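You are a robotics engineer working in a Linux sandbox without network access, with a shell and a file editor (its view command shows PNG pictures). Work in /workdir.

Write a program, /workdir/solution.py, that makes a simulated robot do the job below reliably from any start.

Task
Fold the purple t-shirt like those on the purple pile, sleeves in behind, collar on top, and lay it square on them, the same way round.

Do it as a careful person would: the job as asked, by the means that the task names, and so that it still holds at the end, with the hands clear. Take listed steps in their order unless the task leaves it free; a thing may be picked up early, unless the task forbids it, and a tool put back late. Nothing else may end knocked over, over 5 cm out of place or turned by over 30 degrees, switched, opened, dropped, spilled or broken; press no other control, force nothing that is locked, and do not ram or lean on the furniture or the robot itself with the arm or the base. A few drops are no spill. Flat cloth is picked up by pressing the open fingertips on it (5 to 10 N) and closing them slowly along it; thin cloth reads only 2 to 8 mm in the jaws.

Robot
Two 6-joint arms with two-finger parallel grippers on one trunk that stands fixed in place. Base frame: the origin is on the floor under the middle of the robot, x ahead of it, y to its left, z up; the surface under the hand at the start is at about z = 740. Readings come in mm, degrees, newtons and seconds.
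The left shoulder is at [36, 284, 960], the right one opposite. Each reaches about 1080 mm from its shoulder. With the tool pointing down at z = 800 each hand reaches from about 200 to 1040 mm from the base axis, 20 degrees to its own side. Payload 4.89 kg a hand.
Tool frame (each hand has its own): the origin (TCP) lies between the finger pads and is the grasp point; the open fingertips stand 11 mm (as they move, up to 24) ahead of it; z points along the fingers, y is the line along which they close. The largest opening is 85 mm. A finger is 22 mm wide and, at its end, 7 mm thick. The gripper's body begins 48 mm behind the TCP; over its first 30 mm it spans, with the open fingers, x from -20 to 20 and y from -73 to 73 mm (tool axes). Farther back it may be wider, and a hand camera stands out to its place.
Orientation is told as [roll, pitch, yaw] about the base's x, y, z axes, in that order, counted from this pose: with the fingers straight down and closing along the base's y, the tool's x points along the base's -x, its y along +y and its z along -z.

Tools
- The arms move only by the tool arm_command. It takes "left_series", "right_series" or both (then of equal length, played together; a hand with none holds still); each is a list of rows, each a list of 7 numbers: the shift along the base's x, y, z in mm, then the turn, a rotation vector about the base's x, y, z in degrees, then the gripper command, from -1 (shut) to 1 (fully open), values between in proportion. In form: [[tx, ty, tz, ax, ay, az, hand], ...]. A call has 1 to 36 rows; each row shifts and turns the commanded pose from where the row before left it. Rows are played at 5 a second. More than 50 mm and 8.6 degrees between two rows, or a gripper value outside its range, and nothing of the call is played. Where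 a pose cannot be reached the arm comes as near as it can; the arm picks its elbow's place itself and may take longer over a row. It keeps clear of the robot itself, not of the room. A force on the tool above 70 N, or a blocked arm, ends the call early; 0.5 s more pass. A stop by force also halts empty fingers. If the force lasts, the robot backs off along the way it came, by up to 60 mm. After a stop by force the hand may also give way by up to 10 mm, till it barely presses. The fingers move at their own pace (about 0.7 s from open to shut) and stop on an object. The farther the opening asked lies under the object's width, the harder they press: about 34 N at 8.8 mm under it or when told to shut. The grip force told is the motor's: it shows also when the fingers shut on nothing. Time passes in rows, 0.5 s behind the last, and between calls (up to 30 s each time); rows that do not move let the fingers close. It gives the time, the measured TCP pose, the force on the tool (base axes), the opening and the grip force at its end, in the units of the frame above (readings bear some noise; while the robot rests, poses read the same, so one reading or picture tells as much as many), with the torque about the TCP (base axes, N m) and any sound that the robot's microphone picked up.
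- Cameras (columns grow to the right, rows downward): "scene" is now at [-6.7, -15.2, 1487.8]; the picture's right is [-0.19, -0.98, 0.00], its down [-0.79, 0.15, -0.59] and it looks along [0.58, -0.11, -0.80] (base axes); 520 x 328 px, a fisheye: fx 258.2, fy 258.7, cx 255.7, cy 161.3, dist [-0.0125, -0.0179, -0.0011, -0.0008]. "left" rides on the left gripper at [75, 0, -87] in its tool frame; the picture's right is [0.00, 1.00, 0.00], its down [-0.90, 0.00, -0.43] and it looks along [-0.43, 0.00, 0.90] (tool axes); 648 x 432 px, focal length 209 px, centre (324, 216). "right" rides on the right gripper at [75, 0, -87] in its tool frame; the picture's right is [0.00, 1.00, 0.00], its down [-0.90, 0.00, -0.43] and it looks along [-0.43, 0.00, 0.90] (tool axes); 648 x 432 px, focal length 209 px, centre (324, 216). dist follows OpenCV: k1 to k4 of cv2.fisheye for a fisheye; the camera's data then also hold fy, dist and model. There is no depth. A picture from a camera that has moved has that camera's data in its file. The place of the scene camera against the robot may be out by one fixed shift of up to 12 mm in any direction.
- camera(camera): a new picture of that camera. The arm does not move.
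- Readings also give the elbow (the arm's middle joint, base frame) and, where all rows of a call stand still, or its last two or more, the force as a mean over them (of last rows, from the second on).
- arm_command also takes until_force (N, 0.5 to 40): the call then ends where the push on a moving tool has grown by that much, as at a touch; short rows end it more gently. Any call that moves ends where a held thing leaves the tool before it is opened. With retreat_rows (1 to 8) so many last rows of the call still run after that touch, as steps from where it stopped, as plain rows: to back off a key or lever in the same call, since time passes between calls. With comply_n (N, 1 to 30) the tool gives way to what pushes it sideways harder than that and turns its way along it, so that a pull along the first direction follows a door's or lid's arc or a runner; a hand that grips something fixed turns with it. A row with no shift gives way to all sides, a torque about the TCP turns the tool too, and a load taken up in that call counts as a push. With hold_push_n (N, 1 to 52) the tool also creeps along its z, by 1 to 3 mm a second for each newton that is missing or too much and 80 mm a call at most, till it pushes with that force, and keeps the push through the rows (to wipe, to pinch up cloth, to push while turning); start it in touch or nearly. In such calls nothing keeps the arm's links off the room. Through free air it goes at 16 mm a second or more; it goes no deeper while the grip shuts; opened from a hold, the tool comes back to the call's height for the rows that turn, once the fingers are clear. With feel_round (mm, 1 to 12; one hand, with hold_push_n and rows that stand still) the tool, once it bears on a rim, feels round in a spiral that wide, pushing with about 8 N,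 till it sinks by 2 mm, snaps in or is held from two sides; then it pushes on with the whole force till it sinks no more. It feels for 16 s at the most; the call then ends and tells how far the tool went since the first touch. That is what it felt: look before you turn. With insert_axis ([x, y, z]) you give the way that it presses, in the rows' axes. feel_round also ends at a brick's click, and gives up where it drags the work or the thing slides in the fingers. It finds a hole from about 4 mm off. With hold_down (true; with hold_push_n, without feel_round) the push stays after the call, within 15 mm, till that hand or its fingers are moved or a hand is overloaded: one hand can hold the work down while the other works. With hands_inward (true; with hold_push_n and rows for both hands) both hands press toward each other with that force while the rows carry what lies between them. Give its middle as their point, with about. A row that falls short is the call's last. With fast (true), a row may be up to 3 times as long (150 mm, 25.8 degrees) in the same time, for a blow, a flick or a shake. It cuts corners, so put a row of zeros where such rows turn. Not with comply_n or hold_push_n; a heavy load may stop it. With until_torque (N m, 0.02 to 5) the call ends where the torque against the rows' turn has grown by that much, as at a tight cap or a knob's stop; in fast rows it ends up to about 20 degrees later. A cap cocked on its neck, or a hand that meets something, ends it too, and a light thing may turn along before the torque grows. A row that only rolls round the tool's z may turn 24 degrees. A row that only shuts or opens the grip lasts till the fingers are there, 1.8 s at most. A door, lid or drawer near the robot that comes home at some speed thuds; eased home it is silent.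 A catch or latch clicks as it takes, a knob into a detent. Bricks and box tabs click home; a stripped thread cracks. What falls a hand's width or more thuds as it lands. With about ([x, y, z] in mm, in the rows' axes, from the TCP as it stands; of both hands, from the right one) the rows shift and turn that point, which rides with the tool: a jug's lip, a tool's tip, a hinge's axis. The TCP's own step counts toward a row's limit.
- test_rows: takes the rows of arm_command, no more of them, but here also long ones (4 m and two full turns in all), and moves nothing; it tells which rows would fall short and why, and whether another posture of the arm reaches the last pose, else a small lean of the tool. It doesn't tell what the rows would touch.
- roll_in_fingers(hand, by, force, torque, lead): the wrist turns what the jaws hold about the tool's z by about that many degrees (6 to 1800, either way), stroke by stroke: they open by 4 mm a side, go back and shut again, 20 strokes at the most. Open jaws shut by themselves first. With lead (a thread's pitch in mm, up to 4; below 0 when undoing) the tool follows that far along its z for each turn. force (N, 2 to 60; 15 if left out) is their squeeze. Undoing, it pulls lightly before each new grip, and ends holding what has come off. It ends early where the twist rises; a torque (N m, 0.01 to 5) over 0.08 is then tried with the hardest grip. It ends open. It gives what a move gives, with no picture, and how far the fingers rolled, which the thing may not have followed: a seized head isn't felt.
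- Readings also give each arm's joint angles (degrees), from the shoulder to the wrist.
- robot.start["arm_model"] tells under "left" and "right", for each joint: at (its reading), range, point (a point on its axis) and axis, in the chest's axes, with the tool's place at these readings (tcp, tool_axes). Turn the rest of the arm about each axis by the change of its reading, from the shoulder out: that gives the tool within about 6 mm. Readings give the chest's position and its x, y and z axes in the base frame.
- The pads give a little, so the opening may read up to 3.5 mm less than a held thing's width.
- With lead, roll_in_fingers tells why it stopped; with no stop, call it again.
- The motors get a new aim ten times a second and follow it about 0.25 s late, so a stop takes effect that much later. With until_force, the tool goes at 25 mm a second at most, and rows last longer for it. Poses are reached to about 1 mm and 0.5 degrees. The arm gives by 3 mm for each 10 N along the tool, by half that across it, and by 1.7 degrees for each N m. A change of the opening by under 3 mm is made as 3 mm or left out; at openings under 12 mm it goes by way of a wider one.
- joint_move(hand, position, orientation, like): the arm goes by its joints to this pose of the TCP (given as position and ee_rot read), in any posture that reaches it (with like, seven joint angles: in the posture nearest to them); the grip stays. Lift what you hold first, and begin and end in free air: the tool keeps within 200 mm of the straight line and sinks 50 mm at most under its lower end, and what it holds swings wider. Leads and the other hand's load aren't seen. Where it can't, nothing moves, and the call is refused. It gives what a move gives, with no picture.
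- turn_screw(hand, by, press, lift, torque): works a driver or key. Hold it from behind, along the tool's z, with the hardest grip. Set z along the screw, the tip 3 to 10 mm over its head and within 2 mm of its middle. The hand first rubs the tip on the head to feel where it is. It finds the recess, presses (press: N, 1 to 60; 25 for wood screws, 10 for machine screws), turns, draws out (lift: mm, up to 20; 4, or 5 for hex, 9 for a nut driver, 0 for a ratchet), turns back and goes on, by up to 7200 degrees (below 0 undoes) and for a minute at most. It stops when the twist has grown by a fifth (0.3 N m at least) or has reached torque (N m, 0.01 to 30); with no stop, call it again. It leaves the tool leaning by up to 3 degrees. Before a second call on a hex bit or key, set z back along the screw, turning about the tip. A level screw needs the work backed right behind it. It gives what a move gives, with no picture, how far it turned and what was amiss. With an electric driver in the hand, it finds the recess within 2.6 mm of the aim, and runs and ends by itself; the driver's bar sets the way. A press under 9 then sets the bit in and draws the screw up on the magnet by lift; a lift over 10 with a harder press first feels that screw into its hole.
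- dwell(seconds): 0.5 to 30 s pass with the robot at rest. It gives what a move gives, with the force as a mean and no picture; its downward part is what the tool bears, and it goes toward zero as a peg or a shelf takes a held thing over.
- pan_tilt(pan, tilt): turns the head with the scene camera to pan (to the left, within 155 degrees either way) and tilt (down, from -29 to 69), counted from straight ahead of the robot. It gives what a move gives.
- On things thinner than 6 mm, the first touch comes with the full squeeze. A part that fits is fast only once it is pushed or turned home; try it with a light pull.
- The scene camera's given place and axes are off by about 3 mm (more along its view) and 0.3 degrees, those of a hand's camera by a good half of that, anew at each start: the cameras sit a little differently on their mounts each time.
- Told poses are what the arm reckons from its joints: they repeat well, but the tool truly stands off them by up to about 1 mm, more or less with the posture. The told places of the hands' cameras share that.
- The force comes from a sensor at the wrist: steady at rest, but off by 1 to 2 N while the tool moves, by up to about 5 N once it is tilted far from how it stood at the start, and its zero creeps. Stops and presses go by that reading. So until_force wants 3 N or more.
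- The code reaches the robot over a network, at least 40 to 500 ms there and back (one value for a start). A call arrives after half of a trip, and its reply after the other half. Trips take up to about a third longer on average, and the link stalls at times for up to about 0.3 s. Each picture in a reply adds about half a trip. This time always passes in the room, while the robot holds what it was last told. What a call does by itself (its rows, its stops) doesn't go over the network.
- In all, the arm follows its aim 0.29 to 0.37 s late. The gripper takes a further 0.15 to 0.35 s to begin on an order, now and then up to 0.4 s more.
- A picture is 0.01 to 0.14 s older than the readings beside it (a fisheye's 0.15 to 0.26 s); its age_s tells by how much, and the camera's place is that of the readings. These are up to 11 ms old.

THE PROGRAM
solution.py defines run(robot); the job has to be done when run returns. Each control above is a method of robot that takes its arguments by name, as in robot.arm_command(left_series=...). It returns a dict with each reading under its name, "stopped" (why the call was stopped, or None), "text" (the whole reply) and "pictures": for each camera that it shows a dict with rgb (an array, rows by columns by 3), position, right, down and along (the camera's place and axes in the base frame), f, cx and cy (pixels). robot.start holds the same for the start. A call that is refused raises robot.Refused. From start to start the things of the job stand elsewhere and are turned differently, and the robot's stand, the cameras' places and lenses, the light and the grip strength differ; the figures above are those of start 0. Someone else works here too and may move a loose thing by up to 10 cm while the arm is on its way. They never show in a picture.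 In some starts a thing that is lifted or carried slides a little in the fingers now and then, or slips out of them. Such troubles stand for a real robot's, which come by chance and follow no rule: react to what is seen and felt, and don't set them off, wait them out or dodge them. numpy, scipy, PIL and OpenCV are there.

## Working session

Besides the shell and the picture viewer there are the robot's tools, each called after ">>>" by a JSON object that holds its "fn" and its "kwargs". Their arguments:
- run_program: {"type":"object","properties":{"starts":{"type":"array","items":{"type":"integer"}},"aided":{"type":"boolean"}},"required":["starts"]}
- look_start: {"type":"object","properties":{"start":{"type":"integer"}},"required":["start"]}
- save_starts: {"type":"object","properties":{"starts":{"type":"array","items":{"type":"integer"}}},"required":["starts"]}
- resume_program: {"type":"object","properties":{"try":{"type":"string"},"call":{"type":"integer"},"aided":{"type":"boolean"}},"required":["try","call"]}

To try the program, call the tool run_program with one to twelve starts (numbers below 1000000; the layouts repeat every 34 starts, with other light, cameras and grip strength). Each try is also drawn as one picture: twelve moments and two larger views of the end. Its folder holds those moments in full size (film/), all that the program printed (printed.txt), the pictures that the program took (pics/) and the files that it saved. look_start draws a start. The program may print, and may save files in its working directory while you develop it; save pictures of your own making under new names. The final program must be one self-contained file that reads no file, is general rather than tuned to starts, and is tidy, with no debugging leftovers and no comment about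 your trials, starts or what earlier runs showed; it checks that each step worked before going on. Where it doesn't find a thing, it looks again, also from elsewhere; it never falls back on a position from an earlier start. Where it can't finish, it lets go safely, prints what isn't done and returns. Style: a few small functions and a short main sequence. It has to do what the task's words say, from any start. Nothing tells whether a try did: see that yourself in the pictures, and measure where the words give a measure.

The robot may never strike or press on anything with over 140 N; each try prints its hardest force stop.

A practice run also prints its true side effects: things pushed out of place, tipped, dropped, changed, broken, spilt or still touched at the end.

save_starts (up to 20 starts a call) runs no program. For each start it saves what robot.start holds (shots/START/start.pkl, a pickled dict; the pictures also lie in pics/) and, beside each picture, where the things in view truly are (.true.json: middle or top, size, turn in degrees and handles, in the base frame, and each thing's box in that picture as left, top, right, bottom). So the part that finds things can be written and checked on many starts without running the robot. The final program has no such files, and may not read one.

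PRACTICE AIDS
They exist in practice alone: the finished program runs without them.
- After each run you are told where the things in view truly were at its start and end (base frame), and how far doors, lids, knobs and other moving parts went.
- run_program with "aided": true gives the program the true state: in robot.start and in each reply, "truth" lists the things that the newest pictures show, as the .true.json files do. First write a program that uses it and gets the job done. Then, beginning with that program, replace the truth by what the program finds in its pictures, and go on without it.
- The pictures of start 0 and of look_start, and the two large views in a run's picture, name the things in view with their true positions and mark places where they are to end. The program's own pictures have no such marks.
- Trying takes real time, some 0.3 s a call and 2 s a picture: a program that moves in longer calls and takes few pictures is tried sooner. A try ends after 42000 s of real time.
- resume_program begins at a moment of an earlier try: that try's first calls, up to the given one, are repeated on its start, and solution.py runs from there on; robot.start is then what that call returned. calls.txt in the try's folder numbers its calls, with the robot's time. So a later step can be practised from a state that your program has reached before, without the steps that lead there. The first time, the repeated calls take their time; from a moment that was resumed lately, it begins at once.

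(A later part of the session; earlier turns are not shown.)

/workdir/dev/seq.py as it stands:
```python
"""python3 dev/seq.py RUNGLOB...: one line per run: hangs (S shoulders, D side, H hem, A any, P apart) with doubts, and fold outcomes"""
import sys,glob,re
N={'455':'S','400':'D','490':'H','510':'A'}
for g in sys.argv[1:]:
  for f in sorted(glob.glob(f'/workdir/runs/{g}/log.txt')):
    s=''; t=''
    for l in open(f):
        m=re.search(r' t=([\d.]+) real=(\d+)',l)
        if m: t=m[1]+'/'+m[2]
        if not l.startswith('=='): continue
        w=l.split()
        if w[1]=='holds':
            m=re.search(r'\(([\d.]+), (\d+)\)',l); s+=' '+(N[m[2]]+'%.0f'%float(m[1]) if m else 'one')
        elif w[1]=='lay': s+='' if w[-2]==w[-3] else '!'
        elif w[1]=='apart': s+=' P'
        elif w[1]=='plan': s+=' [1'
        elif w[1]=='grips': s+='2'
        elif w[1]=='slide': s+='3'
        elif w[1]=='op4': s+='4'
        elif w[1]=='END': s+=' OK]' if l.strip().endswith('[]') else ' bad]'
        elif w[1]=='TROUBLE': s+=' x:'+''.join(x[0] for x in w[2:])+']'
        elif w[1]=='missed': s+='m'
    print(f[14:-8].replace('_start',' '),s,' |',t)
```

```bash
cd /workdir && cat src/e_plan.py src/f_steps.py
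```

```text
# ---------------------------------------------------------------- where to work

TOO_AWKWARD = 8.0
FOLD_LINE = 102.0
CORNER = 82.0
SLIDES = (0, 75, 150, 225, 300)
GIRTH = np.array([105, 105, 145, 100, 55, 55, 60, 60], np.float32)


def strain(hand, spots, reach=FULL_REACH):
    """How awkward it is for the hand to reach the spots: nothing when near, a lot when it cannot."""
    distance = np.linalg.norm(spots - BASE[hand], axis=-1)
    return ((np.maximum(distance - reach + 160, 0) / 160) ** 2 + np.maximum(distance - reach, 0) / 2
            + np.maximum(330 - distance, 0) / 20)


def skeleton(hand, spots, height):
    """Points along the arm, from the shoulder to the gripper, with the hand over the spots."""
    offset = ((spots - BASE[hand]) @ (1, 1j)).astype(np.complex64)
    distance = np.maximum(np.abs(offset), 250)
    outward = offset / distance * np.exp(1j * SIDE[hand] * np.arcsin(WRIST_OFFSET / distance))
    tip = np.sqrt(distance ** 2 - WRIST_OFFSET ** 2) + 1j * np.float32(TABLE_Z + height - SHOULDER_Z)
    wrist = tip - 100 + 1j * np.float32(HAND_LENGTH)
    span = np.minimum(np.abs(wrist), ARM_SPAN[1])
    wrist = wrist / np.abs(wrist) * span
    elbow = UPPER_ARM * wrist / span * np.exp(1j * np.arccos((UPPER_ARM ** 2 + span ** 2 - FOREARM ** 2) / (2 * UPPER_ARM * span)))
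    in_plane = np.stack([elbow / 3, elbow * 2 / 3, elbow, (elbow + wrist) / 2, wrist, wrist, wrist + 100, (wrist + 100 + tip) / 2], -1)
    inward = np.float32([1, 1, 1, 0, 0, 1, 1, 1]) * WRIST_OFFSET * SIDE[hand]
    return np.complex64(BASE[hand] @ (1, 1j)) + outward[..., None] * (in_plane.real - 1j * inward), in_plane.imag


def clearance(left, right, height=0):
    """The gap between the arms with their hands over these spots."""
    (a, a_up), (b, b_up) = skeleton("left", left, height), skeleton("right", right, height)
    gaps = np.hypot(np.abs(a[..., None] - b[..., None, :]), a_up[..., None] - b_up[..., None, :])
    return (gaps - GIRTH[:, None] - GIRTH).min((-1, -2))


def tightness(gap):
    return (np.maximum(25 - gap, 0) / 25) ** 2 + np.maximum(-gap, 0) / 2


def pair_strain(left, right, height=0, reach=FULL_REACH):
    """How awkward it is for both hands at once, which also have to keep clear of each other's arms."""
    gap = np.minimum(clearance(left, right, height), clearance(left, right, max(height, 180)) + 15)
    return strain("left", left, reach) + strain("right", right, reach) + tightness(gap)


def either_way(first, second):
    return np.minimum(pair_strain(first, second), pair_strain(second, first))


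def hands_for(first, second):
    """The hands that take two spots, shared out the easier way."""
    return HANDS if pair_strain(first, second) <= pair_strain(second, first) else HANDS[::-1]


def pile_strain(pile):
    """How awkward it is to lay a folded shirt on a pile that stands there."""
    return pair_strain(*pile.place([(80, CORNER), (80, -CORNER)]), 60)


class Bench:
    """The table and the pile on it. The pile has a home, where it has to end; a dock, the nearest place at
    which both hands reach it; and, where room is short, a place to be parked at while the shirt is being folded."""

    def __init__(self, table, pile):
        self.table, self.pile, self.laden, self.loose = table, pile, False, np.empty((0, 2))
        away = np.sign(table.own(pile.centre)[0]), np.sign(table.own((0, 0))[1])
        self.room = Box(table.place(np.multiply(away, 1000)), table.heading, table.length + 2000, table.width + 2000)
        own = np.mgrid[-table.length / 2:table.length / 2:25, -table.width / 2:table.width / 2:25]
        spots = table.place(own.reshape(2, -1).T)
        self.spots = spots[np.minimum(strain("left", spots), strain("right", spots)) < 30]
        self.make_home(pile)

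    def make_home(self, pile):
        shifted = (pile._replace(centre=pile.place((0, shift))) for shift in range(0, 500, 25))
        self.home, self.dock = pile, next((box for box in shifted if pile_strain(box) < 4), pile)
        self.park, cramp = None, self.plan_round(pile)
        if cramp > 14:
            to_wall = along(pile.heading + wrap(self.table.heading + 90 - pile.heading, 180))
            behind = pile._replace(centre=pile.centre - (self.room.outside(pile.centre) + 300) * to_wall)
            self.park = behind if self.plan_round(behind) < cramp - 3 else None
            self.plan_round(pile)

    def lane(self, goal):
        """The ground that the pile sweeps on its way to the goal."""
        return Box((self.pile.centre + goal.centre) / 2, self.pile.heading, *np.abs(self.pile.own(goal.centre)) + FOLDED_SIZE)

    def can_slide(self, goal):
        """Whether the pile has to move to get to the goal, and keeps clear of the loose shirt on its way."""
        return np.linalg.norm(goal.centre - self.pile.centre) > 25 and (self.lane(goal).outside(self.loose) > 30).all()

    def plan_round(self, pile):
        """Plans the work with the pile standing there; gives how cramped it then is."""
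        self.pile = pile
        self.plans = {(hand, side): self.plan_folds(hand, side) for hand in HANDS for side in (1, -1)}
        self.lays = {(hang, side): plan_lay(self, hang, hang.width, side)[0] for hang in HANGS for side in (1, -1)}
        return min(cost for cost, _ in self.plans.values()) + np.mean(list(self.lays.values()))

    def note_pile(self, pile):
        """Takes in where the pile was seen, if it was; where someone else has put it, that is its home."""
        if pile and np.linalg.norm(pile.centre - self.pile.centre) > 35:
            self.make_home(pile._replace(centre=self.home.centre + pile.centre - self.pile.centre))
            self.plan_round(pile)
        self.pile = pile or self.pile

    def near_wall(self, *spots):
        """The cost of hands over the spots, as walls may stand behind the table and at the end away from the pile."""
        return sum(np.maximum(self.room.outside(spot) + 135, 0) / 2 for spot in spots)

    def crowding(self, spots, pile):
        """The cost of cloth lying at the spots: nothing when well on the table and clear of the pile."""
        from_edge, from_pile = np.minimum(-self.table.outside(spots), -self.room.outside(spots) - 70), pile.outside(spots)
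        return ((np.clip(70 - np.minimum(from_edge, from_pile - 25), 0, 70) / 40) ** 2
                + np.maximum(-from_edge, 0) / 6 + np.maximum(-from_edge - 60, 0) / 2
                + np.maximum(25 - from_pile, 0) / 2 + np.maximum(-from_pile, 0))

    def cover(self, at, lengthwise, crosswise, pile=None):
        """The cost of cloth covering a rectangle of own coordinates."""
        ticks = (np.linspace(low, high, int(abs(high - low) / 70) + 2) for low, high in (lengthwise, crosswise))
        return self.crowding(np.array([at(a, b) for a, b in itertools.product(*ticks)]), pile or self.pile).max(0)

    def best(self, headings, cost):
        """The least cost and its frame; cost gets a heading and a function that places own coordinates."""
        found = []
        for heading in headings:
            costs = cost(heading, lambda *own: Box(self.spots, heading).place(own))
            found.append((costs.min(), Box(self.spots[costs.argmin()], heading)))
        return min(found, key=lambda entry: entry[0])

    def halving(self, at, slide):
        """The cost of sliding a strip along itself, collar first, and folding it in half there."""
        def corners(lengthwise, height=0, reach=FULL_REACH):
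            pair = at(lengthwise, -CORNER), at(lengthwise, CORNER)
            return pair_strain(*pair, height, reach) + self.near_wall(*pair)
        return (corners(440) + corners(425 + slide, 75) + 2 * corners(25 + slide, 0, 990) + slide / 200
                + self.cover(at, (slide, slide + 255), (-FOLD_LINE, FOLD_LINE), self.lane(self.dock)))

    def plan_folds(self, shoulder_hand, side):
        """Where to lay the shirt face down, that side still open, so that all further folds are within reach."""
        def cost(heading, at):
            def pair(upper, lower):
                return (at(upper[0], upper[1] * side), at(lower[0], lower[1] * side))[::SIDE[shoulder_hand]]

            def ends(upper, lower, height=0):
                return pair_strain(*pair(upper, lower), height) + self.near_wall(*pair(upper, lower))
            return (ends((435, 280), (16, 280), 380) + ends((435, -FOLD_LINE), (16, -FOLD_LINE))
                    + tightness(clearance(*pair((435, -FOLD_LINE - 115), (16, -FOLD_LINE - 115)), 30))
                    + ends((345, 240), (22, 155)) + ends((350, -10), (22, 65))
                    + np.min([self.halving(at, slide) for slide in SLIDES[::2]], 0)
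                    + self.cover(at, (0, 465), (-FOLD_LINE * side, 169 * side)) + self.cover(at, (265, 360), (210 * side, 256 * side))
                    + (wrap(heading + 180 - self.pile.heading) / 120) ** 2)
        return self.best(180 - SIDE[shoulder_hand] * np.arange(0, 81, 10), cost)

    def drawback(self, shoulder_hand, sides=(1, -1)):
        """How much worse than need be the folding goes with the shoulder in that hand."""
        return min(self.plans[shoulder_hand, side][0] for side in sides) - min(cost for cost, _ in self.plans.values())

    def side_strain(self, shoulder, hem):
        """How awkward it is to take a side of the shirt by its two ends and to go on from there."""
        return np.minimum(pair_strain(shoulder, hem) + self.drawback("left"), pair_strain(hem, shoulder) + self.drawback("right"))

# ---------------------------------------------------------------- looking

def survey(arms):
    """Finds the table and the pile, turning the head until it has."""
    pictures = list(arms.robot.start["pictures"].values())
    for pan in (0, -40, 40):
        arms.turn_head(pan)
        pictures.insert(0, arms.picture("scene"))
        table = find_table(pictures)
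        pile = next(filter(None, (find_pile(picture, np.array([600.0, 0.0]), 800) for picture in pictures)), None)
        if table and pile:
            stand_back(arms, ["left"])
            return Bench(table, pile_from_above(arms, pile, 150) or pile)
        stand_back(arms, HANDS)
    raise GiveUp("the table or the pile was not found")


def stand_back(arms, hands):
    arms.move({hand: reaching(hand, BASE[hand] + (380, 30 * SIDE[hand]), 420, 0, 85) for hand in hands})


def locate(arms, bench):
    """Roughly where the loose shirt lies, as the head's camera sees it; None if it is not beside the pile."""
    grid = Grid((800, 0), 900, 5.0)
    free = (bench.pile.outside(grid.points) > 40) & (bench.table.outside(grid.points) < 0)
    for pan in (None, -40, 40):
        if pan:
            stand_back(arms, HANDS)
            arms.turn_head(pan)
        cloth, _ = cloth_masks(grid.view(arms.picture("scene"), TABLE_Z + 15), grid.step)
        for part in blobs(cloth & free, 6000 / grid.step ** 2):
            return grid.points[part].mean(0)
    return None


def overhead(hand, spot, height):
    """The pose from which the hand's camera looks down on the spot and on what lies inward of it."""
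    offset = spot - BASE[hand]
    spot = BASE[hand] + unit(offset) * np.clip(np.linalg.norm(offset), 330, 870)
    return reaching(hand, spot, height, -90 * SIDE[hand], 85)


def pile_from_above(arms, expected, radius):
    """The pile as the right hand's camera sees it, if it is that near to where it is expected."""
    arms.move({"right": overhead("right", expected.centre + (0, 30), 250)})
    return find_pile(arms.picture("right"), expected.centre, radius)


def pictures_from_above(arms, centre):
    arms.move({hand: overhead(hand, centre + (0, 130 * SIDE[hand]), 430) for hand in HANDS})
    return [arms.picture(hand) for hand in HANDS]


def look(arms, bench, centre, thickness=4):
    """The loose shirt from above, with both hands' cameras."""
    for _ in range(4):
        pictures = pictures_from_above(arms, centre)
        bench.note_pile(find_pile(arms.picture("scene"), bench.pile.centre, 150))
        sight = sight_of(pictures, bench, centre, thickness)
        if sight and abs(sight.centre[1] - centre[1]) < 120:
            bench.loose = sight.outline
            return sight
        if not sight:
            break
        centre = sight.centre
    raise Trouble("the shirt is not where it was left")


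def print_faces_robot(arms, bench):
    """Whether the head's camera sees the print on the shirt that hangs between the hands."""
    picture = arms.picture("scene")
    below = (arms.pose["left"].point + arms.pose["right"].point) / 2 - (0, 0, 170)
    pixel = project(picture, below[None])[0, ::-1]
    purple = is_purple(picture["rgb"])
    parts = blobs(morph(purple, cv2.MORPH_OPEN, 1), 300)
    if not parts:
        raise Trouble("no shirt hangs between the hands")
    shirt = min(parts, key=lambda part: np.linalg.norm(np.argwhere(part) - pixel, axis=1).min())
    pale = np.uint8(is_pale(picture["rgb"], shirt, 1))
    pile = project(picture, np.column_stack([bench.pile.corners(), [TABLE_Z + PILE_HEIGHT] * 4]))
    if np.abs(pile).max() < 1000:
        cv2.fillConvexPoly(pale, np.int32(pile), 0)
    count = (pale & ~purple & ndimage.binary_fill_holes(morph(shirt, cv2.MORPH_CLOSE, 4))).sum()
    say("print pixels", count)
    return count > 50


# ---------------------------------------------------------------- handling cloth

def pinch(arms, grips, thickness=6.0, push=7, turn=0.0):
    """Presses open fingertips on the cloth and closes them."""
    poses = {hand: pinching(hand, grip, [grips[other].spot for other in grips if other != hand], turn)
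             for hand, grip in grips.items()}
    above = {hand: reaching(hand, pose.point[:2], 120, pose.yaw, pose.opening) for hand, pose in poses.items()}
    if not arms.move(above, {hand: pose.shifted(z=thickness + 2) for hand, pose in poses.items()}):
        raise Trouble("the hands were stopped on their way to the cloth")
    arms.jaws({hand: [grip.opening] * 3 + [0] for hand, grip in grips.items()}, hold_push_n=push, insert_axis=[0, 0, -1])
    if set(grips) - set(arms.holding(1.0)):
        raise Missed("a pinch missed the cloth")


def carry(arms, *stops, **options):
    """A move with cloth in the hands, which has to be there still at its end."""
    held = arms.holding()
    if not arms.move(*stops, **options) or arms.holding() != held:
        raise Trouble("the cloth slipped, or a hand was stopped")


def release(arms, hands, opening=34.0):
    """Opens the jaws and draws the fingers out of the cloth along themselves."""
    arms.let_go_at = list(arms.spots(hands).values())
    arms.jaws({hand: [opening] for hand in hands})
    back = {hand: arms.pose[hand].shifted(*-35 * arms.pose[hand].pointing()) for hand in hands}
    arms.move(back, {hand: reaching(hand, pose.point[:2], pose.point[2] - TABLE_Z + 80, pose.yaw, opening)
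                     for hand, pose in back.items()})


def lay_strip(arms, bench, hand, lift=250):
    """Hangs the shirt from one hand and lays it out in a line, both ends within reach."""
    def cost(heading, at):
        return (strain(hand, at(0, 0)) + strain(hand, at(500, 0), 930) + either_way(at(0, 0), at(480, 0))
                + bench.cover(at, (0, 500), (-90, 90)) + bench.near_wall(at(0, 0), at(500, 0)))
    _, frame = bench.best(range(0, 360, 20), cost)
    carry(arms, arms.to(arms.spots([hand]), max(lift, arms.pose[hand].point[2] - TABLE_Z)),
          *(arms.to({hand: frame.place((a, 0))}, height) for a, height in ((500, 590), (60, 60), (0, 15))))
    release(arms, [hand])
    return frame.place((250, 0))


def let_go(arms, bench):
    """Puts down whatever is still held after a step has failed, and lifts the hands."""
    for _ in range(3):
        held = arms.holding()
        aloft = [hand for hand in held if arms.pose[hand].point[2] > TABLE_Z + 100]
        try:
            if len(aloft) == 1:
                free = [hand for hand in HANDS if hand not in aloft]
                release(arms, free)
                stand_back(arms, free)
                lay_strip(arms, bench, aloft[0])
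            else:
                if aloft:
                    carry(arms, arms.to(arms.spots(), 70))
                release(arms, HANDS)
            return
        except Trouble:
            continue
    release(arms, HANDS)
```

```bash
cd /workdir && cat src/g_spread.py src/h_fold.py
```

```text
# ---------------------------------------------------------------- spreading

# How the shirt hangs from two hands: about how far they are apart, its depth, and how far it stands out beside them.
Hang = namedtuple("Hang", "width depth margin")
HANGS = BY_SHOULDERS, BY_SIDE, BY_HEM, BY_ANY = Hang(220, 455, 110), Hang(430, 400, 50), Hang(300, 490, 90), Hang(300, 510, 40)
FACE_DOWN = 12.0


def landmark(arms, sight, frame, wanted, beyond, side):
    """The point of the outline that stands for a point of the pattern, and how doubtful it is."""
    point = sight.nearest(frame.place(np.multiply(beyond, (1, side))))
    gap = np.linalg.norm(point - frame.place(np.multiply(wanted, (1, side))))
    rumpled = sight.creases(Box(point, 0, 120, 120))
    return point, gap / 25 + 4 * rumpled + 3 * (arms.held_near(point) and (gap > 18 or rumpled > 0.3))


def known_holds(arms, sight, frame):
    """Holds by the shoulders and the hem's corners, each with its doubt."""
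    shoulders = [landmark(arms, sight, frame, V["shoulder"], V["shoulder"], side) for side in (1, -1)]
    corners = [landmark(arms, sight, frame, HEM_CORNER, (-45, 215), side) for side in (1, -1)]
    for hang, extra, pair in ((BY_SHOULDERS, 1, shoulders), (BY_HEM, 0, corners),
                              *((BY_SIDE, 1.5, pair) for pair in zip(shoulders, corners))):
        points, doubts = zip(*pair)
        yield extra + sum(doubts) + 4 * all(map(arms.held_near, points)), hang, points


def blind_holds(arms, sight):
    """Holds for a shape that tells little: a wad by its ends, else a long edge that was not held last."""
    if sight.area < 55000:
        distances = np.linalg.norm(sight.outline[:, None] - sight.outline, axis=-1)
        yield 8, BY_ANY, sight.outline[list(np.unravel_index(distances.argmax(), distances.shape))]
    corners = cv2.approxPolyDP(cv2.convexHull(np.float32(sight.outline)), 28, True)[:, 0].astype(float)
    for points in zip(corners, np.roll(corners, 1, 0)):
        yield 13 - min(np.linalg.norm(np.subtract(*points)), 400) / 100 + 2 * sum(map(arms.held_near, points)) ** 2, BY_ANY, points


def holds(arms, bench, sight, frame):
    """The ways to hang the shirt by two points of its outline that are within reach, the most promising first."""
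    candidates = list(blind_holds(arms, sight))
    if sight.area > 70000 and (sight.chest or sight.support(frame) > 560):
        candidates += known_holds(arms, sight, frame)
    found = []
    for (doubt, hang, points), hands in itertools.product(candidates, (HANDS, HANDS[::-1])):
        grips = {hand: sight.grip(point, V["open_s"] if hang is BY_SHOULDERS else 40) for hand, point in zip(hands, points)}
        left, right = (grips[hand].spot for hand in HANDS)
        if pair_strain(left, right) + bench.near_wall(left, right) / 2 < TOO_AWKWARD and np.linalg.norm(left - right) > 175:
            face_up = int(np.sign(across(left - right) @ (left - sight.centre))) * (1 if sight.chest else -1)
            onward = np.clip(bench.lays[hang, face_up] - bench.lays[hang, -face_up], 0, FACE_DOWN) / 4
            onward += min(bench.drawback(hands[0]), 6) if hang is BY_SIDE else 0
            found.append((doubt + pair_strain(left, right) / 4 + abs(swing(left, right)) / 300 + onward, hang, grips))
    found.sort(key=lambda entry: entry[0])
    say("holds", [(round(d, 1), h.depth) for d, h, _ in found[:5]])
    return [entry[1:] for entry in found]


def hang_up(arms, bench, height, lift=150, widest=620):
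    """Lifts the shirt in front of the head's camera and draws it just taut; gives the distance of the hands."""
    width = np.linalg.norm(np.subtract(*arms.spots().values()))
    _, frame = bench.best(range(-15, 16, 15), lambda heading, at: (
        pair_strain(at(0, 230), at(0, -230), height, 980) + bench.cover(at, (-60, 60), (-230, 230))
        + (np.linalg.norm(at(0, 0) - (620, 100), axis=-1) / 200) ** 2))
    close, wide = ({hand: frame.place((0, SIDE[hand] * distance / 2)) for hand in HANDS} for distance in (width - 15, widest))
    carry(arms, arms.to(arms.spots(), lift), arms.to(close, height, arms.turn_to(close)))
    arms.face(frame.centre)
    arms.move(arms.to(wide, height), step=12, until_force=3.5)
    if len(arms.holding()) < 2:
        raise Trouble("the cloth slipped")
    return np.linalg.norm(np.subtract(*arms.spots().values())) - 8


def next_strain(bench, hang, at, side):
    """How awkward the next hold is likely to be once the shirt is laid out."""
    if hang is BY_SIDE:
        return pair_strain(at(255, 210 * side), at(255, -210 * side))
    if hang is BY_ANY:
        return pair_strain(at(420, 150 * side), at(420, -150 * side))
    ends = (0, 430) if hang is BY_SHOULDERS else (430, 0)
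    return np.mean([np.minimum(bench.side_strain(*(at(a, FOLD_LINE * edge) for a in ends)), 12) for edge in (1, -1)], 0)


def plan_lay(bench, hang, width, side):
    """Where to lay the hanging shirt, and the cost of that; side 1 trails it away from the robot."""
    half, start = width / 2, hang.depth + 10

    def cost(heading, at):
        first, last = ((at(a, side * half), at(a, -side * half)) for a in (start, 0))
        return (pair_strain(*first, start, 1000) + pair_strain(*last) + bench.near_wall(*first, *last)
                + bench.cover(at, (0, min(hang.depth, 460)), (-half - hang.margin, half + hang.margin))
                + np.minimum(next_strain(bench, hang, at, side), 12))
    return bench.best(90 * (1 - side) + np.arange(-75, 76, 15), cost)


def lay_out(arms, bench, hang, width):
    """Lays the hanging shirt down, trailing behind the hands, face up if there is room for that."""
    half, start = width / 2, hang.depth + 10
    face_up = -1 if print_faces_robot(arms, bench) else 1
    plans = {side: plan_lay(bench, hang, width, side) for side in (1, -1)}
    side = min(plans, key=lambda side: plans[side][0] + FACE_DOWN * (side != face_up))
    least, frame = plans[side]
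    say("lay", round(least, 1), frame, side, face_up, width)
    path = [({hand: frame.place((a, side * SIDE[hand] * half)) for hand in HANDS}, height)
            for a, height in ((start, start + 30), (start, start + 30), (60, 35), (0, 10))]
    turn = arms.turn_to(path[0][0])
    carry(arms, *(arms.to(spots, height, turn) for spots, height in path), step=45)
    release(arms, HANDS)
    return frame.place((220, 0))


def take_apart(arms, bench, box, level, deeper):
    """Takes a folded shirt up by its top layer at the shoulders and lays it out again; gives where it then lies."""
    grips = {hand: Grip(box.place((65 - 7 * deeper, SIDE[hand] * CORNER)), box.axes()[0], 40 + deeper) for hand in HANDS}
    pinch(arms, grips, level + 18, 8, -box.heading)
    say("apart reads", [arms.reply[hand + "_opening"] for hand in HANDS])
    return lay_out(arms, bench, BY_SHOULDERS, hang_up(arms, bench, 505, level + 400, 2 * CORNER + 15))


def spread_once(arms, bench, sight, frame, passed_over):
    """Takes the shirt up and lays it out more open than it was, passing over so many holds; gives where it then lies."""
    if sight.chest and sight.area < 55000 and not passed_over:
        packet = sight.box(wrap(sight.chest.heading), *PACKET_SIZE)
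        if pile_strain(packet) < TOO_AWKWARD:
            return take_apart(arms, bench, packet, 0, 0)
    for hang, grips in holds(arms, bench, sight, frame)[passed_over:]:
        pinch(arms, grips, turn=-swing(*(grips[hand].spot for hand in HANDS)))
        return lay_out(arms, bench, hang, hang_up(arms, bench, hang.depth + 50))
    hand, point = min(itertools.product(HANDS, sight.outline[::4]), key=lambda entry: strain(*entry) + bench.near_wall(entry[1]))
    stand_back(arms, [other for other in HANDS if other != hand])
    pinch(arms, {hand: sight.grip(point)})
    return lay_strip(arms, bench, hand)


# ---------------------------------------------------------------- folding

ONE_LAYER = 2.3


def side_grips(sight, frame, side, leeway, deeper):
    """The pinches at the shoulder's and the hem's end of a side's fold line; None if that side is not ready."""
    neck_part, hem_part = stretch((430, -30), (500, 125), side), stretch((-5, 60), (130, 180), side)
    neck, hem = sight.settle(frame, NECK, 20), sight.settle(frame, hem_part, 5)
    line = V["neck_line"] * side
    shoulder = neck.place((sight.edge(neck, 0, line) - 17, line))
    corner = hem.place((-sight.edge(hem, 180, -V["hem_line"] * side), V["hem_line"] * side))
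    faults = np.array([(1 - sight.follows(neck, neck_part)) / 0.35, (1 - sight.follows(hem, hem_part)) / 0.4,
                       np.linalg.norm(neck.own(corner) - (0, V["hem_line"] * side)) / 35, abs(neck.own(sight.chest.place(MOON))[1]) / 22,
                       sight.creases(Box(frame.place((280, 65 * side)), frame.heading, 200, 130)) / 0.05,
                       sight.creases(Box(frame.place((250, 0)), frame.heading, 260, 240)) / 0.2])
    say("side", side, faults.round(2))
    if faults.max() < leeway:
        return faults.mean(), (Grip(shoulder, neck.axes()[1], 28), scoop(corner, hem.axes()[0], 48 + deeper, 2))
    return None


def fold_line(bench, sight, frame, leeway, deeper):
    """The side that is best fit for folding, and the hands' grips on it, the shoulder's first; None if neither is."""
    found = []
    for side in (1, -1) if sight.chest and sight.area > 115000 else ():
        ready = side_grips(sight, frame, side, leeway, deeper)
        for hands in (HANDS, HANDS[::-1]) if ready else ():
            grips = dict(zip(hands, ready[1]))
            spots = [grips[hand].spot for hand in HANDS]
            awkward = pair_strain(*spots) + bench.near_wall(*spots) / 2 + bench.drawback(hands[0], [side])
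            if awkward < TOO_AWKWARD:
                found.append((awkward + 10 * ready[0], side, grips))
    return min(found, key=lambda entry: entry[0])[1:] if found else None


def fold_first_side(arms, bench, side, grips):
    """Hangs the shirt from a fold line and lays it face down, so that the side beyond the line ends up on top."""
    least, place = bench.plans[next(iter(grips)), side]
    say("plan", least, place, side, list(grips))
    length = np.linalg.norm(np.subtract(*(grip.spot for grip in grips.values()))) - V["slack1"]
    path = [({hand: place.place((a, b * side)) for hand, a in zip(grips, (16 + length, 16))}, height, lean)
            for b, height, lean in ((282, 430, 0), (282, 400, 0), (-35, 65, 0.6), (-FOLD_LINE, 12, 1))]
    turn = swing(*(path[0][0][hand] for hand in HANDS)) - swing(*(grips[hand].spot for hand in HANDS))
    pinch(arms, grips, turn=turn)
    say("op1 reads", [arms.reply[hand + "_opening"] for hand in grips])
    if list(grips)[1] not in arms.holding(ONE_LAYER):
        raise Missed("only the upper layer of the hem was caught")
    carry(arms, arms.to(arms.spots(), 150),
          *(arms.to(spots, height, turn, 25 * lean * side * place.axes()[1]) for spots, height, lean in path), step=42)
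    release(arms, HANDS, 24)
    return place


def crease_of(sight, place, side):
    """The first side's crease, from the hem's end on."""
    own = place.own(sight.outline)
    edge = own[(own[:, 0] > 40) & (own[:, 0] < 400) & (own[:, 1] * side < -30)]
    if len(edge) < 30:
        raise Trouble("the shirt does not lie as it was laid")
    slope, offset = np.polyfit(*edge.T, 1)
    say("crease", round(slope, 3), round(offset), "bent", np.std(edge[:, 1] - slope * edge[:, 0]).round(1))
    if np.std(edge[:, 1] - slope * edge[:, 0]) > 9:
        raise Trouble("the first side is not folded straight")
    crease = Box(place.place((0, offset)), place.heading + bearing((1, slope)))
    return crease._replace(centre=crease.place((-np.median([sight.edge(crease, 180, -b * side) for b in (60, 110, 160)]), 0)))


def fold_second_side(arms, bench, place, side, deeper):
    """Takes the open side by the sleeve and at the hem and turns it over on to the back."""
    sight = look(arms, bench, place.place((230, 50 * side)))
    crease = crease_of(sight, place, side)
    neck = sight.settle(crease._replace(centre=crease.place((0, FOLD_LINE * side))), stretch((430, -80), (500, 130), side), 50)
    nape = crease.own(neck.place(NAPE)) * (1, side)
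    hem = -sight.edge(crease, 180, -200 * side)
    seam = sight.edge(crease, 90 * side, -(hem + 22) * side)
    tip = sight.nearest(neck.place((390, 330 * side)))
    creases = sight.creases(Box(crease.place((230, 195 * side)), crease.heading, 380, 70))
    say("second: nape", nape.round(), round(sight.follows(neck, NECK), 2), "seam", round(seam), "hem", round(hem), "tip", neck.own(tip).round(), "creases", round(creases, 3))
    if (abs(nape[1] - 104) > V["first_tol"] or abs(seam - 245) > 45 or abs(hem) > 36 or creases > V["crease2"]
            or np.linalg.norm(neck.own(tip) * (1, side) - SLEEVE_TIP) > 70):
        raise Trouble("the open side does not lie flat")
    width = np.clip(2 * nape[1], *V["width"])
    line = crease._replace(centre=crease.place((0, width * side)))
    grips = [sight.grip(tip, 34 + deeper), scoop(crease.place((hem + 22, seam * side)), -side * crease.axes()[1], 30 + deeper)]
    starts = line.own([grip.spot for grip in grips])
    sleeve, corner = (grip.spot + grip.opening / 2 * grip.inward for grip in grips)
    ends = line.own([(sleeve + neck.place((V["sleeve_a"], 227 * side))) / 2, corner]) * (1, -1) + np.outer(V["back2"], (0, side))
    hands = min((HANDS, HANDS[::-1]), key=lambda order: sum(pair_strain(*line.place(own)[::SIDE[order[0]]]) for own in (starts, ends)))
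    say("grips", hands, starts.round().ravel(), ends.round().ravel())
    pinch(arms, dict(zip(hands, grips)))
    radii = np.maximum(np.abs(starts[:, 1]) - 15, 20)
    carry(arms, *(arms.to(dict(zip(hands, line.place(starts + (ends - starts) * part))), 10 + rise * radii, 0, V["tilt2"] * lean * side * line.axes()[1])
                  for part, rise, lean in ((0.12, 0.6, 0), (0.48, 0.9, 0.3), (0.85, 0.6, 0.7), (1, 0.2, 1), (1, 0.03, 1))), step=25)
    release(arms, HANDS, 24)
    return crease._replace(centre=crease.place((0, width / 2 * side)))


def fold_in_half(arms, bench, place, side, deeper):
    """Takes the strip by its shoulders, sleeves and all, and turns them over on to the hem; gives where the packet lies."""
    sight = look(arms, bench, place.place((230, 0)), 8)
    box = sight.box(place.heading, 455, 205)
    widths = [sight.edge(box, 90, -a) + sight.edge(box, -90, a) for a in (-200, -100, 0, 100, 170)]
    say("strip", box, "out", box.outside(sight.outline).max().round(), "off", place.own(box.centre), "widths", np.round(widths))
    if abs(box.length - 460) > 30 or np.abs(np.subtract(widths, 207)).max() > V["strip_tol"]:
        raise Trouble("the sides are not folded straight")
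    strip = Box(box.place((-box.length / 2, 0)), box.heading)
    slide = min(SLIDES, key=lambda slide: bench.halving(lambda *own: strip.place(own), slide))
    grips, held, fold = {}, {}, (box.length - V["over"]) / 2
    for hand in HANDS:
        way = -SIDE[hand]
        offset = way * np.clip(sight.edge(strip, 90 * way, -415 * way) - V["in3"], 78, 98)
        shoulder = strip.place((sight.edge(strip, 0, offset) - V["deep3"] - deeper, offset))
        inward, opening = -along(strip.heading + V["skew3"] * way), V["open3"][way == side]
        grips[hand], held[hand] = scoop(shoulder, inward, opening, V["dip3"]), strip.own(shoulder + bite(opening) * inward)
    pinch(arms, grips, 10, 9)
    say("slide", slide, "held", held, "op3 reads", {hand: arms.reply[hand + "_opening"] for hand in HANDS}, "op2 side", HANDS[side > 0])

    def stop(frame, part, height, lean=0):
        return arms.to({hand: frame.place((fold + part * (a - fold), b)) for hand, (a, b) in held.items()},
                       height, 0, lean * frame.axes()[0])
    slid = Box(strip.place((slide, 0)), strip.heading)
    carry(arms, stop(strip, 0.95, 65), stop(slid, 0.94, 70), stop(slid, 0.6, 110), stop(slid, 0, 115), step=40)
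    hem = hem_of(arms, bench, slid)
    carry(arms, stop(hem, -0.6, 90, 15), stop(hem, -0.92, 50, V["tilt3"]), stop(hem, -1, 20, V["tilt3"]), step=40)
    release(arms, HANDS, V["rel3"])
    return Box(hem.centre, hem.heading + 180)


def hem_of(arms, bench, expected):
    """Where the strip lies, from its hem on, as the hands' cameras see it while they hold the other end."""
    sight = sight_of([arms.picture(hand) for hand in HANDS], bench, expected.centre, 8, below_middle=200)
    edge = sight.outline[expected.own(sight.outline)[:, 0] < 130] if sight else []
    if len(edge) < 50:
        return expected
    box = snug(Box(expected.place((200, 0)), expected.heading, 400, 207), edge)
    shift = (expected.own(box.place((-box.length / 2, 0)))[0], expected.own(box.place((40 - box.length / 2, 0)))[1])
    say("hem", np.round(shift), round(box.width), round(box.heading - expected.heading))
    hem = expected.place(np.clip(shift, -40, 40))
    return Box(hem, expected.heading + wrap(bearing(expected.place((430, 0)) - hem) - expected.heading))


def push_pile(arms, bench, goal):
    """Slides the pile to the goal with the right hand's open fingertips, leaning under a shirt that lies on it."""
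    if not bench.can_slide(goal):
        return
    stand_back(arms, ["left"])
    for _ in range(4):
        error = -goal.own(bench.pile.centre)
        axis = np.abs(error).argmax()
        way, distance = np.sign(error[axis]) * goal.axes()[axis], abs(error[axis])
        if distance < 15:
            break
        behind = bench.pile.centre - (FOLDED_SIZE[axis] / 2 + 13) * way
        heading = arm_heading("right", behind)
        yaw = heading + wrap(bearing(way) - heading, 180)
        shift = distance * way + np.clip(error[1 - axis], -distance / 6, distance / 6) * goal.axes()[1 - axis]
        start, end = (reaching("right", behind + part, 6 * bench.laden - 8, yaw, 85, 25 * bench.laden * way) for part in (-40 * way, shift))
        if arms.move({"right": start.shifted(z=140)}, {"right": start}) and arms.move({"right": end}, step=18):
            bench.pile = bench.pile._replace(centre=bench.pile.centre + shift)
        back = arms.pose["right"].shifted(*-25 * way)
        if not arms.move({"right": back}, {"right": back.shifted(z=140)}):
            arms.move({"right": back.shifted(z=140)})
        bench.pile = pile_from_above(arms, bench.pile, 250) or bench.pile
        say("pushed", bench.pile)
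    bench.plan_round(bench.pile)


def faults_of(sight, box, leeway):
    """How a folded shirt falls short of filling the box like those on the pile; nothing if it does not."""
    if not sight.chest:
        return ["its print is not on top"]
    moon = box.own(sight.chest.place(MOON))
    out, creases, turn = box.outside(sight.outline).max(), sight.creases(Box(box.place((-25, 0)), box.heading, 150, 170)), wrap(sight.chest.heading - box.heading)
    say("faults: moon", moon.round(), "turn", round(turn), "out", round(out), "creases", round(creases, 3))
    checks = {"its collar is out of place": max(abs(moon[0] + 52) / 30, abs(moon[1]) / 24), "it lies askew": abs(turn) / 28,
              "a part sticks out": out / 18, "it is not smooth": creases / 0.28}
    return [fault for fault, size in checks.items() if size > leeway]


def lay_on_pile(arms, bench, hem, deeper):
    """Looks the packet over, and takes it to the pile if it is fit for it."""
    sight = look(arms, bench, hem.place((-115, 0)), 14)
    packet = sight.box(hem.heading, *PACKET_SIZE)
    faults = faults_of(sight, packet, arms.leeway())
    say("packet", packet, faults)
    if np.abs(np.subtract(packet[2:], PACKET_SIZE)).max() > V["packet_tol"] * arms.leeway() or faults:
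        raise Trouble("the shirt is not folded square")
    push_pile(arms, bench, bench.dock)
    bench.note_pile(pile_from_above(arms, bench.pile, 150))
    say("pile", bench.pile)
    if pile_strain(bench.pile) > 2 * TOO_AWKWARD:
        raise Trouble("the pile is out of reach")
    edges = np.array([sight.edge(packet, 0, SIDE[hand] * CORNER) for hand in HANDS])
    edges -= np.clip(edges - packet.own(hem.centre)[0] - 8, 0, 12)
    move_packet(arms, bench, packet, edges, V["open4"] + deeper / 2)


def move_packet(arms, bench, packet, edges, opening):
    """Takes the packet by all the layers at its two upper corners and lays it on the pile, its fold first."""
    pile = bench.pile
    corners = {hand: np.array([edge, SIDE[hand] * CORNER]) for hand, edge in zip(HANDS, edges)}
    say("corners", corners)
    turn = wrap(pile.heading - packet.heading)
    pinch(arms, {hand: scoop(packet.place(own), -packet.axes()[0], opening, V["dip4"]) for hand, own in corners.items()}, 16, 10)
    say("op4 reads", [arms.reply[hand + "_opening"] for hand in HANDS])
    held = {hand: own - (bite(opening), 0) for hand, own in corners.items()}
    depth = packet.length / 2 + edges.mean() - bite(opening)
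    carry(arms, *(arms.to({hand: packet.place(own - (part * depth, 0)) for hand, own in held.items()}, rise * depth)
                  for part, rise in ((0.15, 0.6), (0.7, 1.05), (0.85, 1.5))), step=30)
    stops = [arms.to({hand: pile.place(own + (V["land4"] - part * depth, 0)) for hand, own in held.items()}, PILE_HEIGHT + 16 + rise * depth,
                     turn, -V["tilt4"] * lean * pile.axes()[0])
             for part, rise, lean in ((1, 1.25, 0), (1, 1.25, 0), (0.98, 0.93, 0), (0.68, 0.78, 0), (0.3, 0.45, 0.5), (0.08, 0.18, 1), (0, 0, 1))]
    bench.laden, bench.loose = True, np.empty((0, 2))
    carry(arms, stops[0], step=35)
    arms.picture("scene")
    carry(arms, *stops[1:], step=25)
    release(arms, HANDS, V["rel4"])
    pat_down(arms, pile)


def pat_down(arms, pile):
    """Flattens the two corners by which the shirt was held."""
    def stop(height):
        spots = {hand: pile.place((78, SIDE[hand] * 78)) for hand in HANDS}
        return {hand: reaching(hand, spot, PILE_HEIGHT + height, pile.heading + SIDE[hand] * 25 * (np.linalg.norm(spot - BASE[hand]) < UPRIGHT_REACH), 30)
                for hand, spot in spots.items()}
    arms.move(stop(110), stop(45))
    arms.move(stop(17), step=10)
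    arms.move(stop(120))


def height_on_pile(arms, pile):
    """How high the cloth stands above the pile, as the left hand's camera sees it from the side."""
    ways = (along(bearing(pile.centre - BASE["left"]) - turn) for turn in range(0, 181, 10))
    way = next(way for way in ways if np.linalg.norm(pile.centre - 430 * way - BASE["left"]) > 325)
    pose = reaching("left", pile.centre - 190 * way, 115, bearing(way), 85, 65 * way)
    arms.move({"left": pose.shifted(z=120)}, {"left": pose})
    picture = arms.picture("left")
    arms.move({"left": pose.shifted(z=200)})
    heights, offsets = np.mgrid[0:100, -150:150:2]
    screen = np.dstack([pile.centre + offsets[..., None] * across(way), TABLE_Z + PILE_HEIGHT + heights])
    cloth = is_purple(cv2.remap(np.ascontiguousarray(picture["rgb"]), project(picture, screen.astype(np.float32)), None, cv2.INTER_LINEAR))
    profile = np.minimum.accumulate(morph(cloth, cv2.MORPH_CLOSE, 8)).sum(0)
    say("side view", profile[::6], np.percentile(profile, 95))
    return np.percentile(profile, 95)


def faults_on_pile(arms, bench):
    pile = bench.pile
    sight = sight_of(pictures_from_above(arms, pile.centre), bench, pile.centre, PILE_HEIGHT + 12, on_pile=True)
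    if not sight:
        return ["it is not there"]
    faults = faults_of(sight, Box(pile.centre, pile.heading, *PILE_SIZE), arms.leeway())
    say("END", faults)
    return faults + ["it is bunched up"] * bool(height_on_pile(arms, pile) > V["top"] * arms.leeway())
```

```bash
cd /workdir && cat src/i_main.py dev/tail.py dev/mk.py; ls runs | tail -30
```

```text
# ---------------------------------------------------------------- the job

def persist(step, arms, *arguments):
    """Does a step, looking anew and pinching deeper if a pinch catches nothing."""
    for deeper in (0, 7):
        try:
            return step(arms, *arguments, deeper)
        except Missed:
            say("missed")
            release(arms, HANDS)
    return step(arms, *arguments, 14)


def fetch(arms, bench):
    """Where the loose shirt lies; one that was badly laid on the pile is taken off it first."""
    centre = locate(arms, bench)
    if centre is None and not bench.laden:
        raise GiveUp("the loose shirt was not found")
    if centre is None:
        return persist(take_apart, arms, bench, bench.pile, PILE_HEIGHT)
    return centre


def make_room(arms, bench, sight):
    """Slides the bare pile to its parking place, if it has one and the shirt is not in the way."""
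    bench.laden = bench.laden and bench.pile.outside(sight.points).min() < 45
    if bench.park:
        push_pile(arms, bench, bench.park)


def do_job(arms, bench):
    centre, mishaps = None, 0
    while arms.reply["clock"] < PATIENCE:
        try:
            sight = look(arms, bench, fetch(arms, bench) if centre is None else centre)
            frame, centre = sight.fit(), None
            make_room(arms, bench, sight)
            say("LOOK", "area", sight.area, "print", sight.print_area, "support", round(sight.support(frame)), frame)
            line = mishaps < 2 and fold_line(bench, sight, frame, 1.15 * arms.leeway(), 10 * mishaps)
            if late(V['cap'] + 900 * bool(line)):
                break
            if not line:
                centre, mishaps = spread_once(arms, bench, sight, frame, mishaps // 2), 0
                continue
            place, mishaps = fold_first_side(arms, bench, *line), 0
            place = persist(fold_second_side, arms, bench, place, line[0])
            place = persist(fold_in_half, arms, bench, place, line[0])
            persist(lay_on_pile, arms, bench, place)
            faults = faults_on_pile(arms, bench)
            if extra(arms, bench, faults):
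                continue
            if not faults:
                return
            if arms.leeway() > 1 or late(V['cap']):
                raise GiveUp("the shirt lies on the pile, but " + " and ".join(faults))
        except Trouble as trouble:
            say("TROUBLE", trouble)
            centre, mishaps = None, mishaps + 1
            let_go(arms, bench)
    raise GiveUp("the shirt could not be folded")


def run(robot):
    arms, bench = Arms(robot), None
    try:
        bench = survey(arms)
        do_job(arms, bench)
    except GiveUp as reason:
        print("Not done:", reason)
    if bench:
        push_pile(arms, bench, bench.home)
    stand_back(arms, HANDS)


import os, time
V = dict(cap=5000, rel3=24, shoulder=(448, 112), open_s=30, slack1=6, first_tol=18, crease2=0.13, width=(198, 212), back2=(10, 4), tilt2=30, strip_tol=30, neck_line=104, sleeve_a=366,
         open3=(44, 48), in3=10, deep3=6, skew3=30, over=12, dip3=4, tilt3=25, packet_tol=22, open4=64, dip4=6, land4=-5, tilt4=20, rel4=40, hem_line=114, top=47, redo=0)
T0 = [None]
def late(limit): return T0[0] is not None and time.time() - T0[0] > limit
OUT = [None]
def say(*a):
    if OUT[0]: print('==', *a, file=OUT[0], flush=True)
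class Log:
    def __init__(s,r):
        s.r=r; s.start=r.start; s.Refused=r.Refused; s.t0=time.time(); s.n=0; s.last=None; s.note(r.start,'start')
    def note(s,o,tag):
        T=[t for t in o.get('truth') or [] if t['name']=='purple t-shirt']; P=[t for t in o.get('truth') or [] if t['name'].startswith('folded')]
        f=lambda v:' '.join('%.0f'%x for x in v); p=lambda *a:print(*a,file=OUT[0],flush=True)
        if 'clock' not in o: p('#%d %s'%(s.n,tag)); return o
        p('#%d %s t=%.1f real=%.0f'%(s.n,tag,o['clock'],time.time()-s.t0),*['%s(%s|%s|F %s|o %.1f)'%(h[0],f(o[h+'_position']),f(o[h+'_ee_rot']),f(o[h+'_contact_force']),o[h+'_opening']) for h in HANDS],(o['stopped'] or '')[:120])
        for line in o.get('text','').split('\n'):
            if 'short' in line or 'could not' in line or 'sound' in line: p('     !',line[:200])
        if T:
            t=' '.join(['     T',' | '.join(f(c) for c in T[0].get('own_corners',[])),'N',f(T[0].get('neck',[])),str({k:v for k,v in T[0].items() if k not in('name','own_corners','neck','box')})])
            if t!=s.last: p(t)
            s.last=t
        if P and tag.startswith(('start','camera s')): p('     P',[(q['centre'],q['yaw']+90) for q in P])
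        return o
    def __getattr__(s,k):
        def call(**kw):
            s.n+=1
            return s.note(getattr(s.r,k)(**kw),k[:6]+' '+(kw.get('camera') or ''))
        return call
run_plain = run
def extra(arms,bench,faults):
    return not late(V['redo'])
def variants(sid):
    n=int(sid.split('start')[-1]) if 'start' in sid else 0
    V.update(redo=3800)
    if n%4==0: V.update(skew3=12, in3=14, deep3=4, open3=(42,48))
def run(robot):
    OUT[0] = open('log.txt', 'w'); np.set_printoptions(suppress=True, precision=1, linewidth=200, legacy='1.25'); T0[0] = time.time()
    variants(os.getcwd()); say(V)
    run_plain(Log(robot))
import sys,glob,os
def source(tail=None,only=None):
    s=''.join(open(f).read() for f in sorted(glob.glob('/workdir/src/*.py')) if not only or os.path.basename(f)[0] in only)
    return s+(open(tail).read() if tail else '')
def module(tail=None,only=None):
    import types,linecache
    m=types.ModuleType('sol'); src=source(tail,only); name='<sol %s %s>'%(tail,only); linecache.cache[name]=(len(src),None,src.splitlines(True),name); exec(compile(src,name,'exec'),m.__dict__); return m
if __name__=='__main__':
    open('/workdir/solution.py','w').write(source(sys.argv[1] if len(sys.argv)>1 else None))
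019_start13
019_start14
019_start19
019_start23
019_start28
019_start29
019_start6
020_start1
020_start13
020_start23
020_start28
020_start6
021_start205
021_start208
021_start211
021_start217
021_start218
021_start223
021_start232
021_start236
022_start240
022_start241
022_start242
022_start243
022_start244
022_start245
022_start246
022_start247
022_start248
022_start249
```

```bash
cd /workdir && python3 dev/seq.py 'runs/022_*' 2>/dev/null | cut -c1-400; cat dev/lg.sh; grep -n "P \[\|pushed\|== pile\|force" runs/022_start241/log.txt | cut -c1-220 | head -80
```

```text
#!/bin/bash
awk '/^#/{if(match($0,/t=[0-9.]+ real=[0-9]+/))t=substr($0,RSTART+2,RLENGTH-2); n=$1} /^==/&&!/cap/{print n,t,$0} /^ +!/{print "   ",$0} /stopped/&&!/as much as was asked/{print substr($0,1,12), substr($0,index($0,"stopped"))}' runs/$1/log.txt | sed -E 's/([0-9]\.[0-9][0-9])[0-9]+/\1/g; s/centre=array//; s/heading=//; s/, length=0, width=0//; s/ real=/\//; s/== //; s/ +/ /g' | cut -c1-${2:-150}
4:     P [([725.0, -674.0, 771.0], 2.0), ([733.0, -669.0, 750.0], -1.0)]
23:#14 arm_co  t=51.9 real=515 l(608 251 1319|-0 0 -158|F 0 -2 -0|o 4.8) r(606 -44 1319|0 -8 24|F -0 2 0|o 3.0) stopped in row 6 (right hand): the force on the tool changed by as much as was asked; the commanded pose now
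46:#26 arm_co  t=79.0 real=1073 l(608 226 1299|0 0 50|F 0 -3 -0|o 3.3) r(605 -18 1298|5 -2 -38|F 0 3 -0|o 3.3) stopped in row 3 (left hand): the force on the tool changed by as much as was asked; the commanded pose now l
115:#63 arm_co  t=171.1 real=2663 l(608 318 1320|-0 -0 -118|F -0 -3 -0|o 4.4) r(608 -108 1319|0 1 -49|F 0 3 -0|o 3.7) stopped in row 3 (left hand): the force on the tool changed by as much as was asked; the commanded pos
189:#103 arm_co  t=263.2 real=3643 l(440 449 1181|0 0 -0|F -0 0 0|o 84.7) r(705 -773 790|-0 0 -90|F -1 0 2|o 85.1) stopped in row 26 (right hand): the force on the tool passed its limit at 96 N (the readings are from aft
193:== pushed Box(centre=array([ 728.7, -683.8]), heading=-0.28511447569337384, length=213.082410949813, width=198.31379590328643)
199:== pushed Box(centre=array([ 694. , -397.9]), heading=3.913578618168026, length=214.08936348368292, width=196.22398154080005)
202:== pile Box(centre=array([ 693.4, -397.8]), heading=3.757849949817418, length=214.2291830603617, width=196.18839120839317)
242:== pushed Box(centre=array([ 689.1, -641.2]), heading=352.63391757694023, length=234.78901189514994, width=233.67075756438967)
```

```bash
cd /workdir && cat dev/replay.py; cat dev/piles.py; cat dev/onpile.py; cat dev/marks.py
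```

```text
"""python3 dev/replay.py RUNGLOB...: offline decisions at each LOOK, and print pixels at each hang"""
import sys,glob,os,re; sys.path[:0]=['/workdir/dev','/workdir/mock','/workdir']
import top,ends,numpy as np,solution as S,types
from layouts import all_layouts
from multiprocessing import Pool
def bench_of(r,plans=True):
    l=all_layouts()[int(r.split('start')[1])%34]; T=S.Box(*l['table']); P=S.Box(l['pile'][0],l['pile'][1],215,200)
    if not plans: return types.SimpleNamespace(table=T,pile=P)
    return S.Bench(T,P)
def pics(r,ns): return [top.pic(glob.glob(f'/workdir/runs/{r}/pics/%03d_*.png'%n)[0]) for n in ns]
def one(r):
    out=[]; S.say=lambda *a:out.append(' '.join(map(str,a))); b=bench_of(r); L=open(f'/workdir/runs/{r}/log.txt').read()
    if b.park and 'pushed' in L.split('== LOOK')[0]: b.plan_round(b.park)
    txt=f'{r} plans '+str({k[0][0]+str(k[1]):round(float(v[0]),1) for k,v in b.plans.items()})
    for t,a,c in ends.marks(r,('== LOOK',)):
        ps=pics(r,(a,c)); s=S.sight_of(ps,b,np.mean([p['position'][:2] for p in ps],0),4)
        if not s: continue
        f=s.fit(); txt+=f'\n {a} area {s.area/1000:.0f} print {s.print_area:.0f} chest {bool(s.chest)}'
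        for side in (1,-1) if s.chest and s.area>115000 else ():
            out.clear(); g=S.side_grips(s,f,side,1.15,0); txt+=' | '+out[0][5:].replace('0.','.')
            for hands in (S.HANDS,S.HANDS[::-1]) if g else ():
                G=dict(zip(hands,g[1])); sp=[G[h].spot for h in S.HANDS]; txt+=' %s %.1f+%.1f+%.1f'%(hands[0][0],S.pair_strain(*sp),b.near_wall(*sp)/2,b.drawback(hands[0],[side]))
    return txt
if __name__=='__main__':
    np.set_printoptions(suppress=True,precision=2,linewidth=200)
    for t in Pool(2).map(one,[os.path.basename(d) for g in sys.argv[1:] for d in sorted(glob.glob('/workdir/runs/'+g))]): print(t)
"""find_pile on every saved start against the truth"""
import sys,glob,json,pickle; sys.path[:0]=['/workdir']
import numpy as np,solution as S
from multiprocessing import Pool
def one(d):
    st=pickle.load(open(d+'/start.pkl','rb')); T=json.load(open(d+'/pics/000_scene.true.json')); T=T if isinstance(T,list) else T.get('things',T)
    P=[t for t in T if t['name'].startswith('folded')]
    b=S.find_pile(st['pictures']['scene'],np.array([600.,0]),800)
    if not P: return d[15:]+' no truth '+str(b is not None)
    p=max(P,key=lambda t:t['centre'][2])
    return d[15:]+(' MISSED' if b is None else ' %.0f %.0f'%(np.linalg.norm(b.centre-p['centre'][:2]),S.wrap(b.heading-p['yaw']-90)))
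print(' | '.join(Pool(2).map(one,sorted(glob.glob('/workdir/shots/*')))))
"""bare pile and final views in the TRUE pile frame, truth box drawn: python3 dev/onpile.py RUNGLOB..."""
import sys,glob,os,re; sys.path[:0]=['/workdir/dev','/workdir']
import top,ends,numpy as np,cv2,solution as S
def view(f,box,z,size=390,half=165):
    p=top.pic(f); t=np.linspace(half,-half,size); own=np.stack(np.meshgrid(t,t,indexing='ij'),-1)
    P=np.dstack([box.place(own),np.full((size,size),z)]).astype(np.float32); v=cv2.remap(p['rgb'],S.project(p,P),None,cv2.INTER_CUBIC)
    q=lambda a,b:(int((half-b)*size/2/half),int((half-a)*size/2/half))
    cv2.rectangle(v,q(122,107.5),q(-122,-107.5),(0,255,0),1); return v
def piles(r):
    P=None; out=[]
    for l in open(f'/workdir/runs/{r}/log.txt'):
        if l.startswith('     P') and '[(' in l: P=eval(l[7:])
        m=re.match(r'== pile.*array\(\[\s*([-\d.]+)\s*,\s*([-\d.]+)\s*\]\), heading=([-\d.]+)',l)
        if m: seen=S.Box(np.array([float(m[1]),float(m[2])]),float(m[3]))
        if l.startswith('== END'): out.append(S.Box(np.array(P[0][0][:2]),P[0][1]) if P and np.linalg.norm(seen.centre-P[0][0][:2])<20 else seen)
    return out
if __name__=='__main__':
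  ts=[]
  for g in sys.argv[1:]:
    for d in sorted(glob.glob('/workdir/runs/'+g)):
        r=os.path.basename(d); M=ends.marks(r,('== pile','== END')); B=iter(piles(r))
        for i,(t,a,b) in enumerate(M):
            if t!='END': continue
            box=next(B); F=lambda n:glob.glob(f'{d}/pics/%03d_*.png'%n)[0]
            row=[view(F(M[i-1][2]),box,777),view(F(a),box,792),view(F(b),box,792)]
            cv2.putText(row[0],r,(4,14),0,0.5,(255,255,255),1); ts+=row
  top.sheet(ts,3 if len(ts)<13 else 6)
"""python3 dev/marks.py COLS TAG[,TAG] RUNGLOB... : zoomed views at every log mark (crease, strip, packet, END, LOOK)"""
import sys,glob,os; sys.path[:0]=['/workdir/dev','/workdir']
import zoom,top,ends,numpy as np
cols=int(sys.argv[1]); tags=sys.argv[2].split(','); ts=[]
P={'crease':(0,745,300),'strip':(0,748,270),'packet':(1,760,170),'END':(1,795,170),'LOOK':(0,745,320),'pile':(1,775,170)}
for g in sys.argv[3:]:
    for d in sorted(glob.glob('/workdir/runs/'+g)):
        r=os.path.basename(d)
        for t,a,b in ends.marks(r,tuple('== '+t for t in tags)):
            i,z,half=P[t]; ts.append(zoom.zoom(r,(a,b)[i],z,half,1560//cols))
top.sheet(ts,cols)
```

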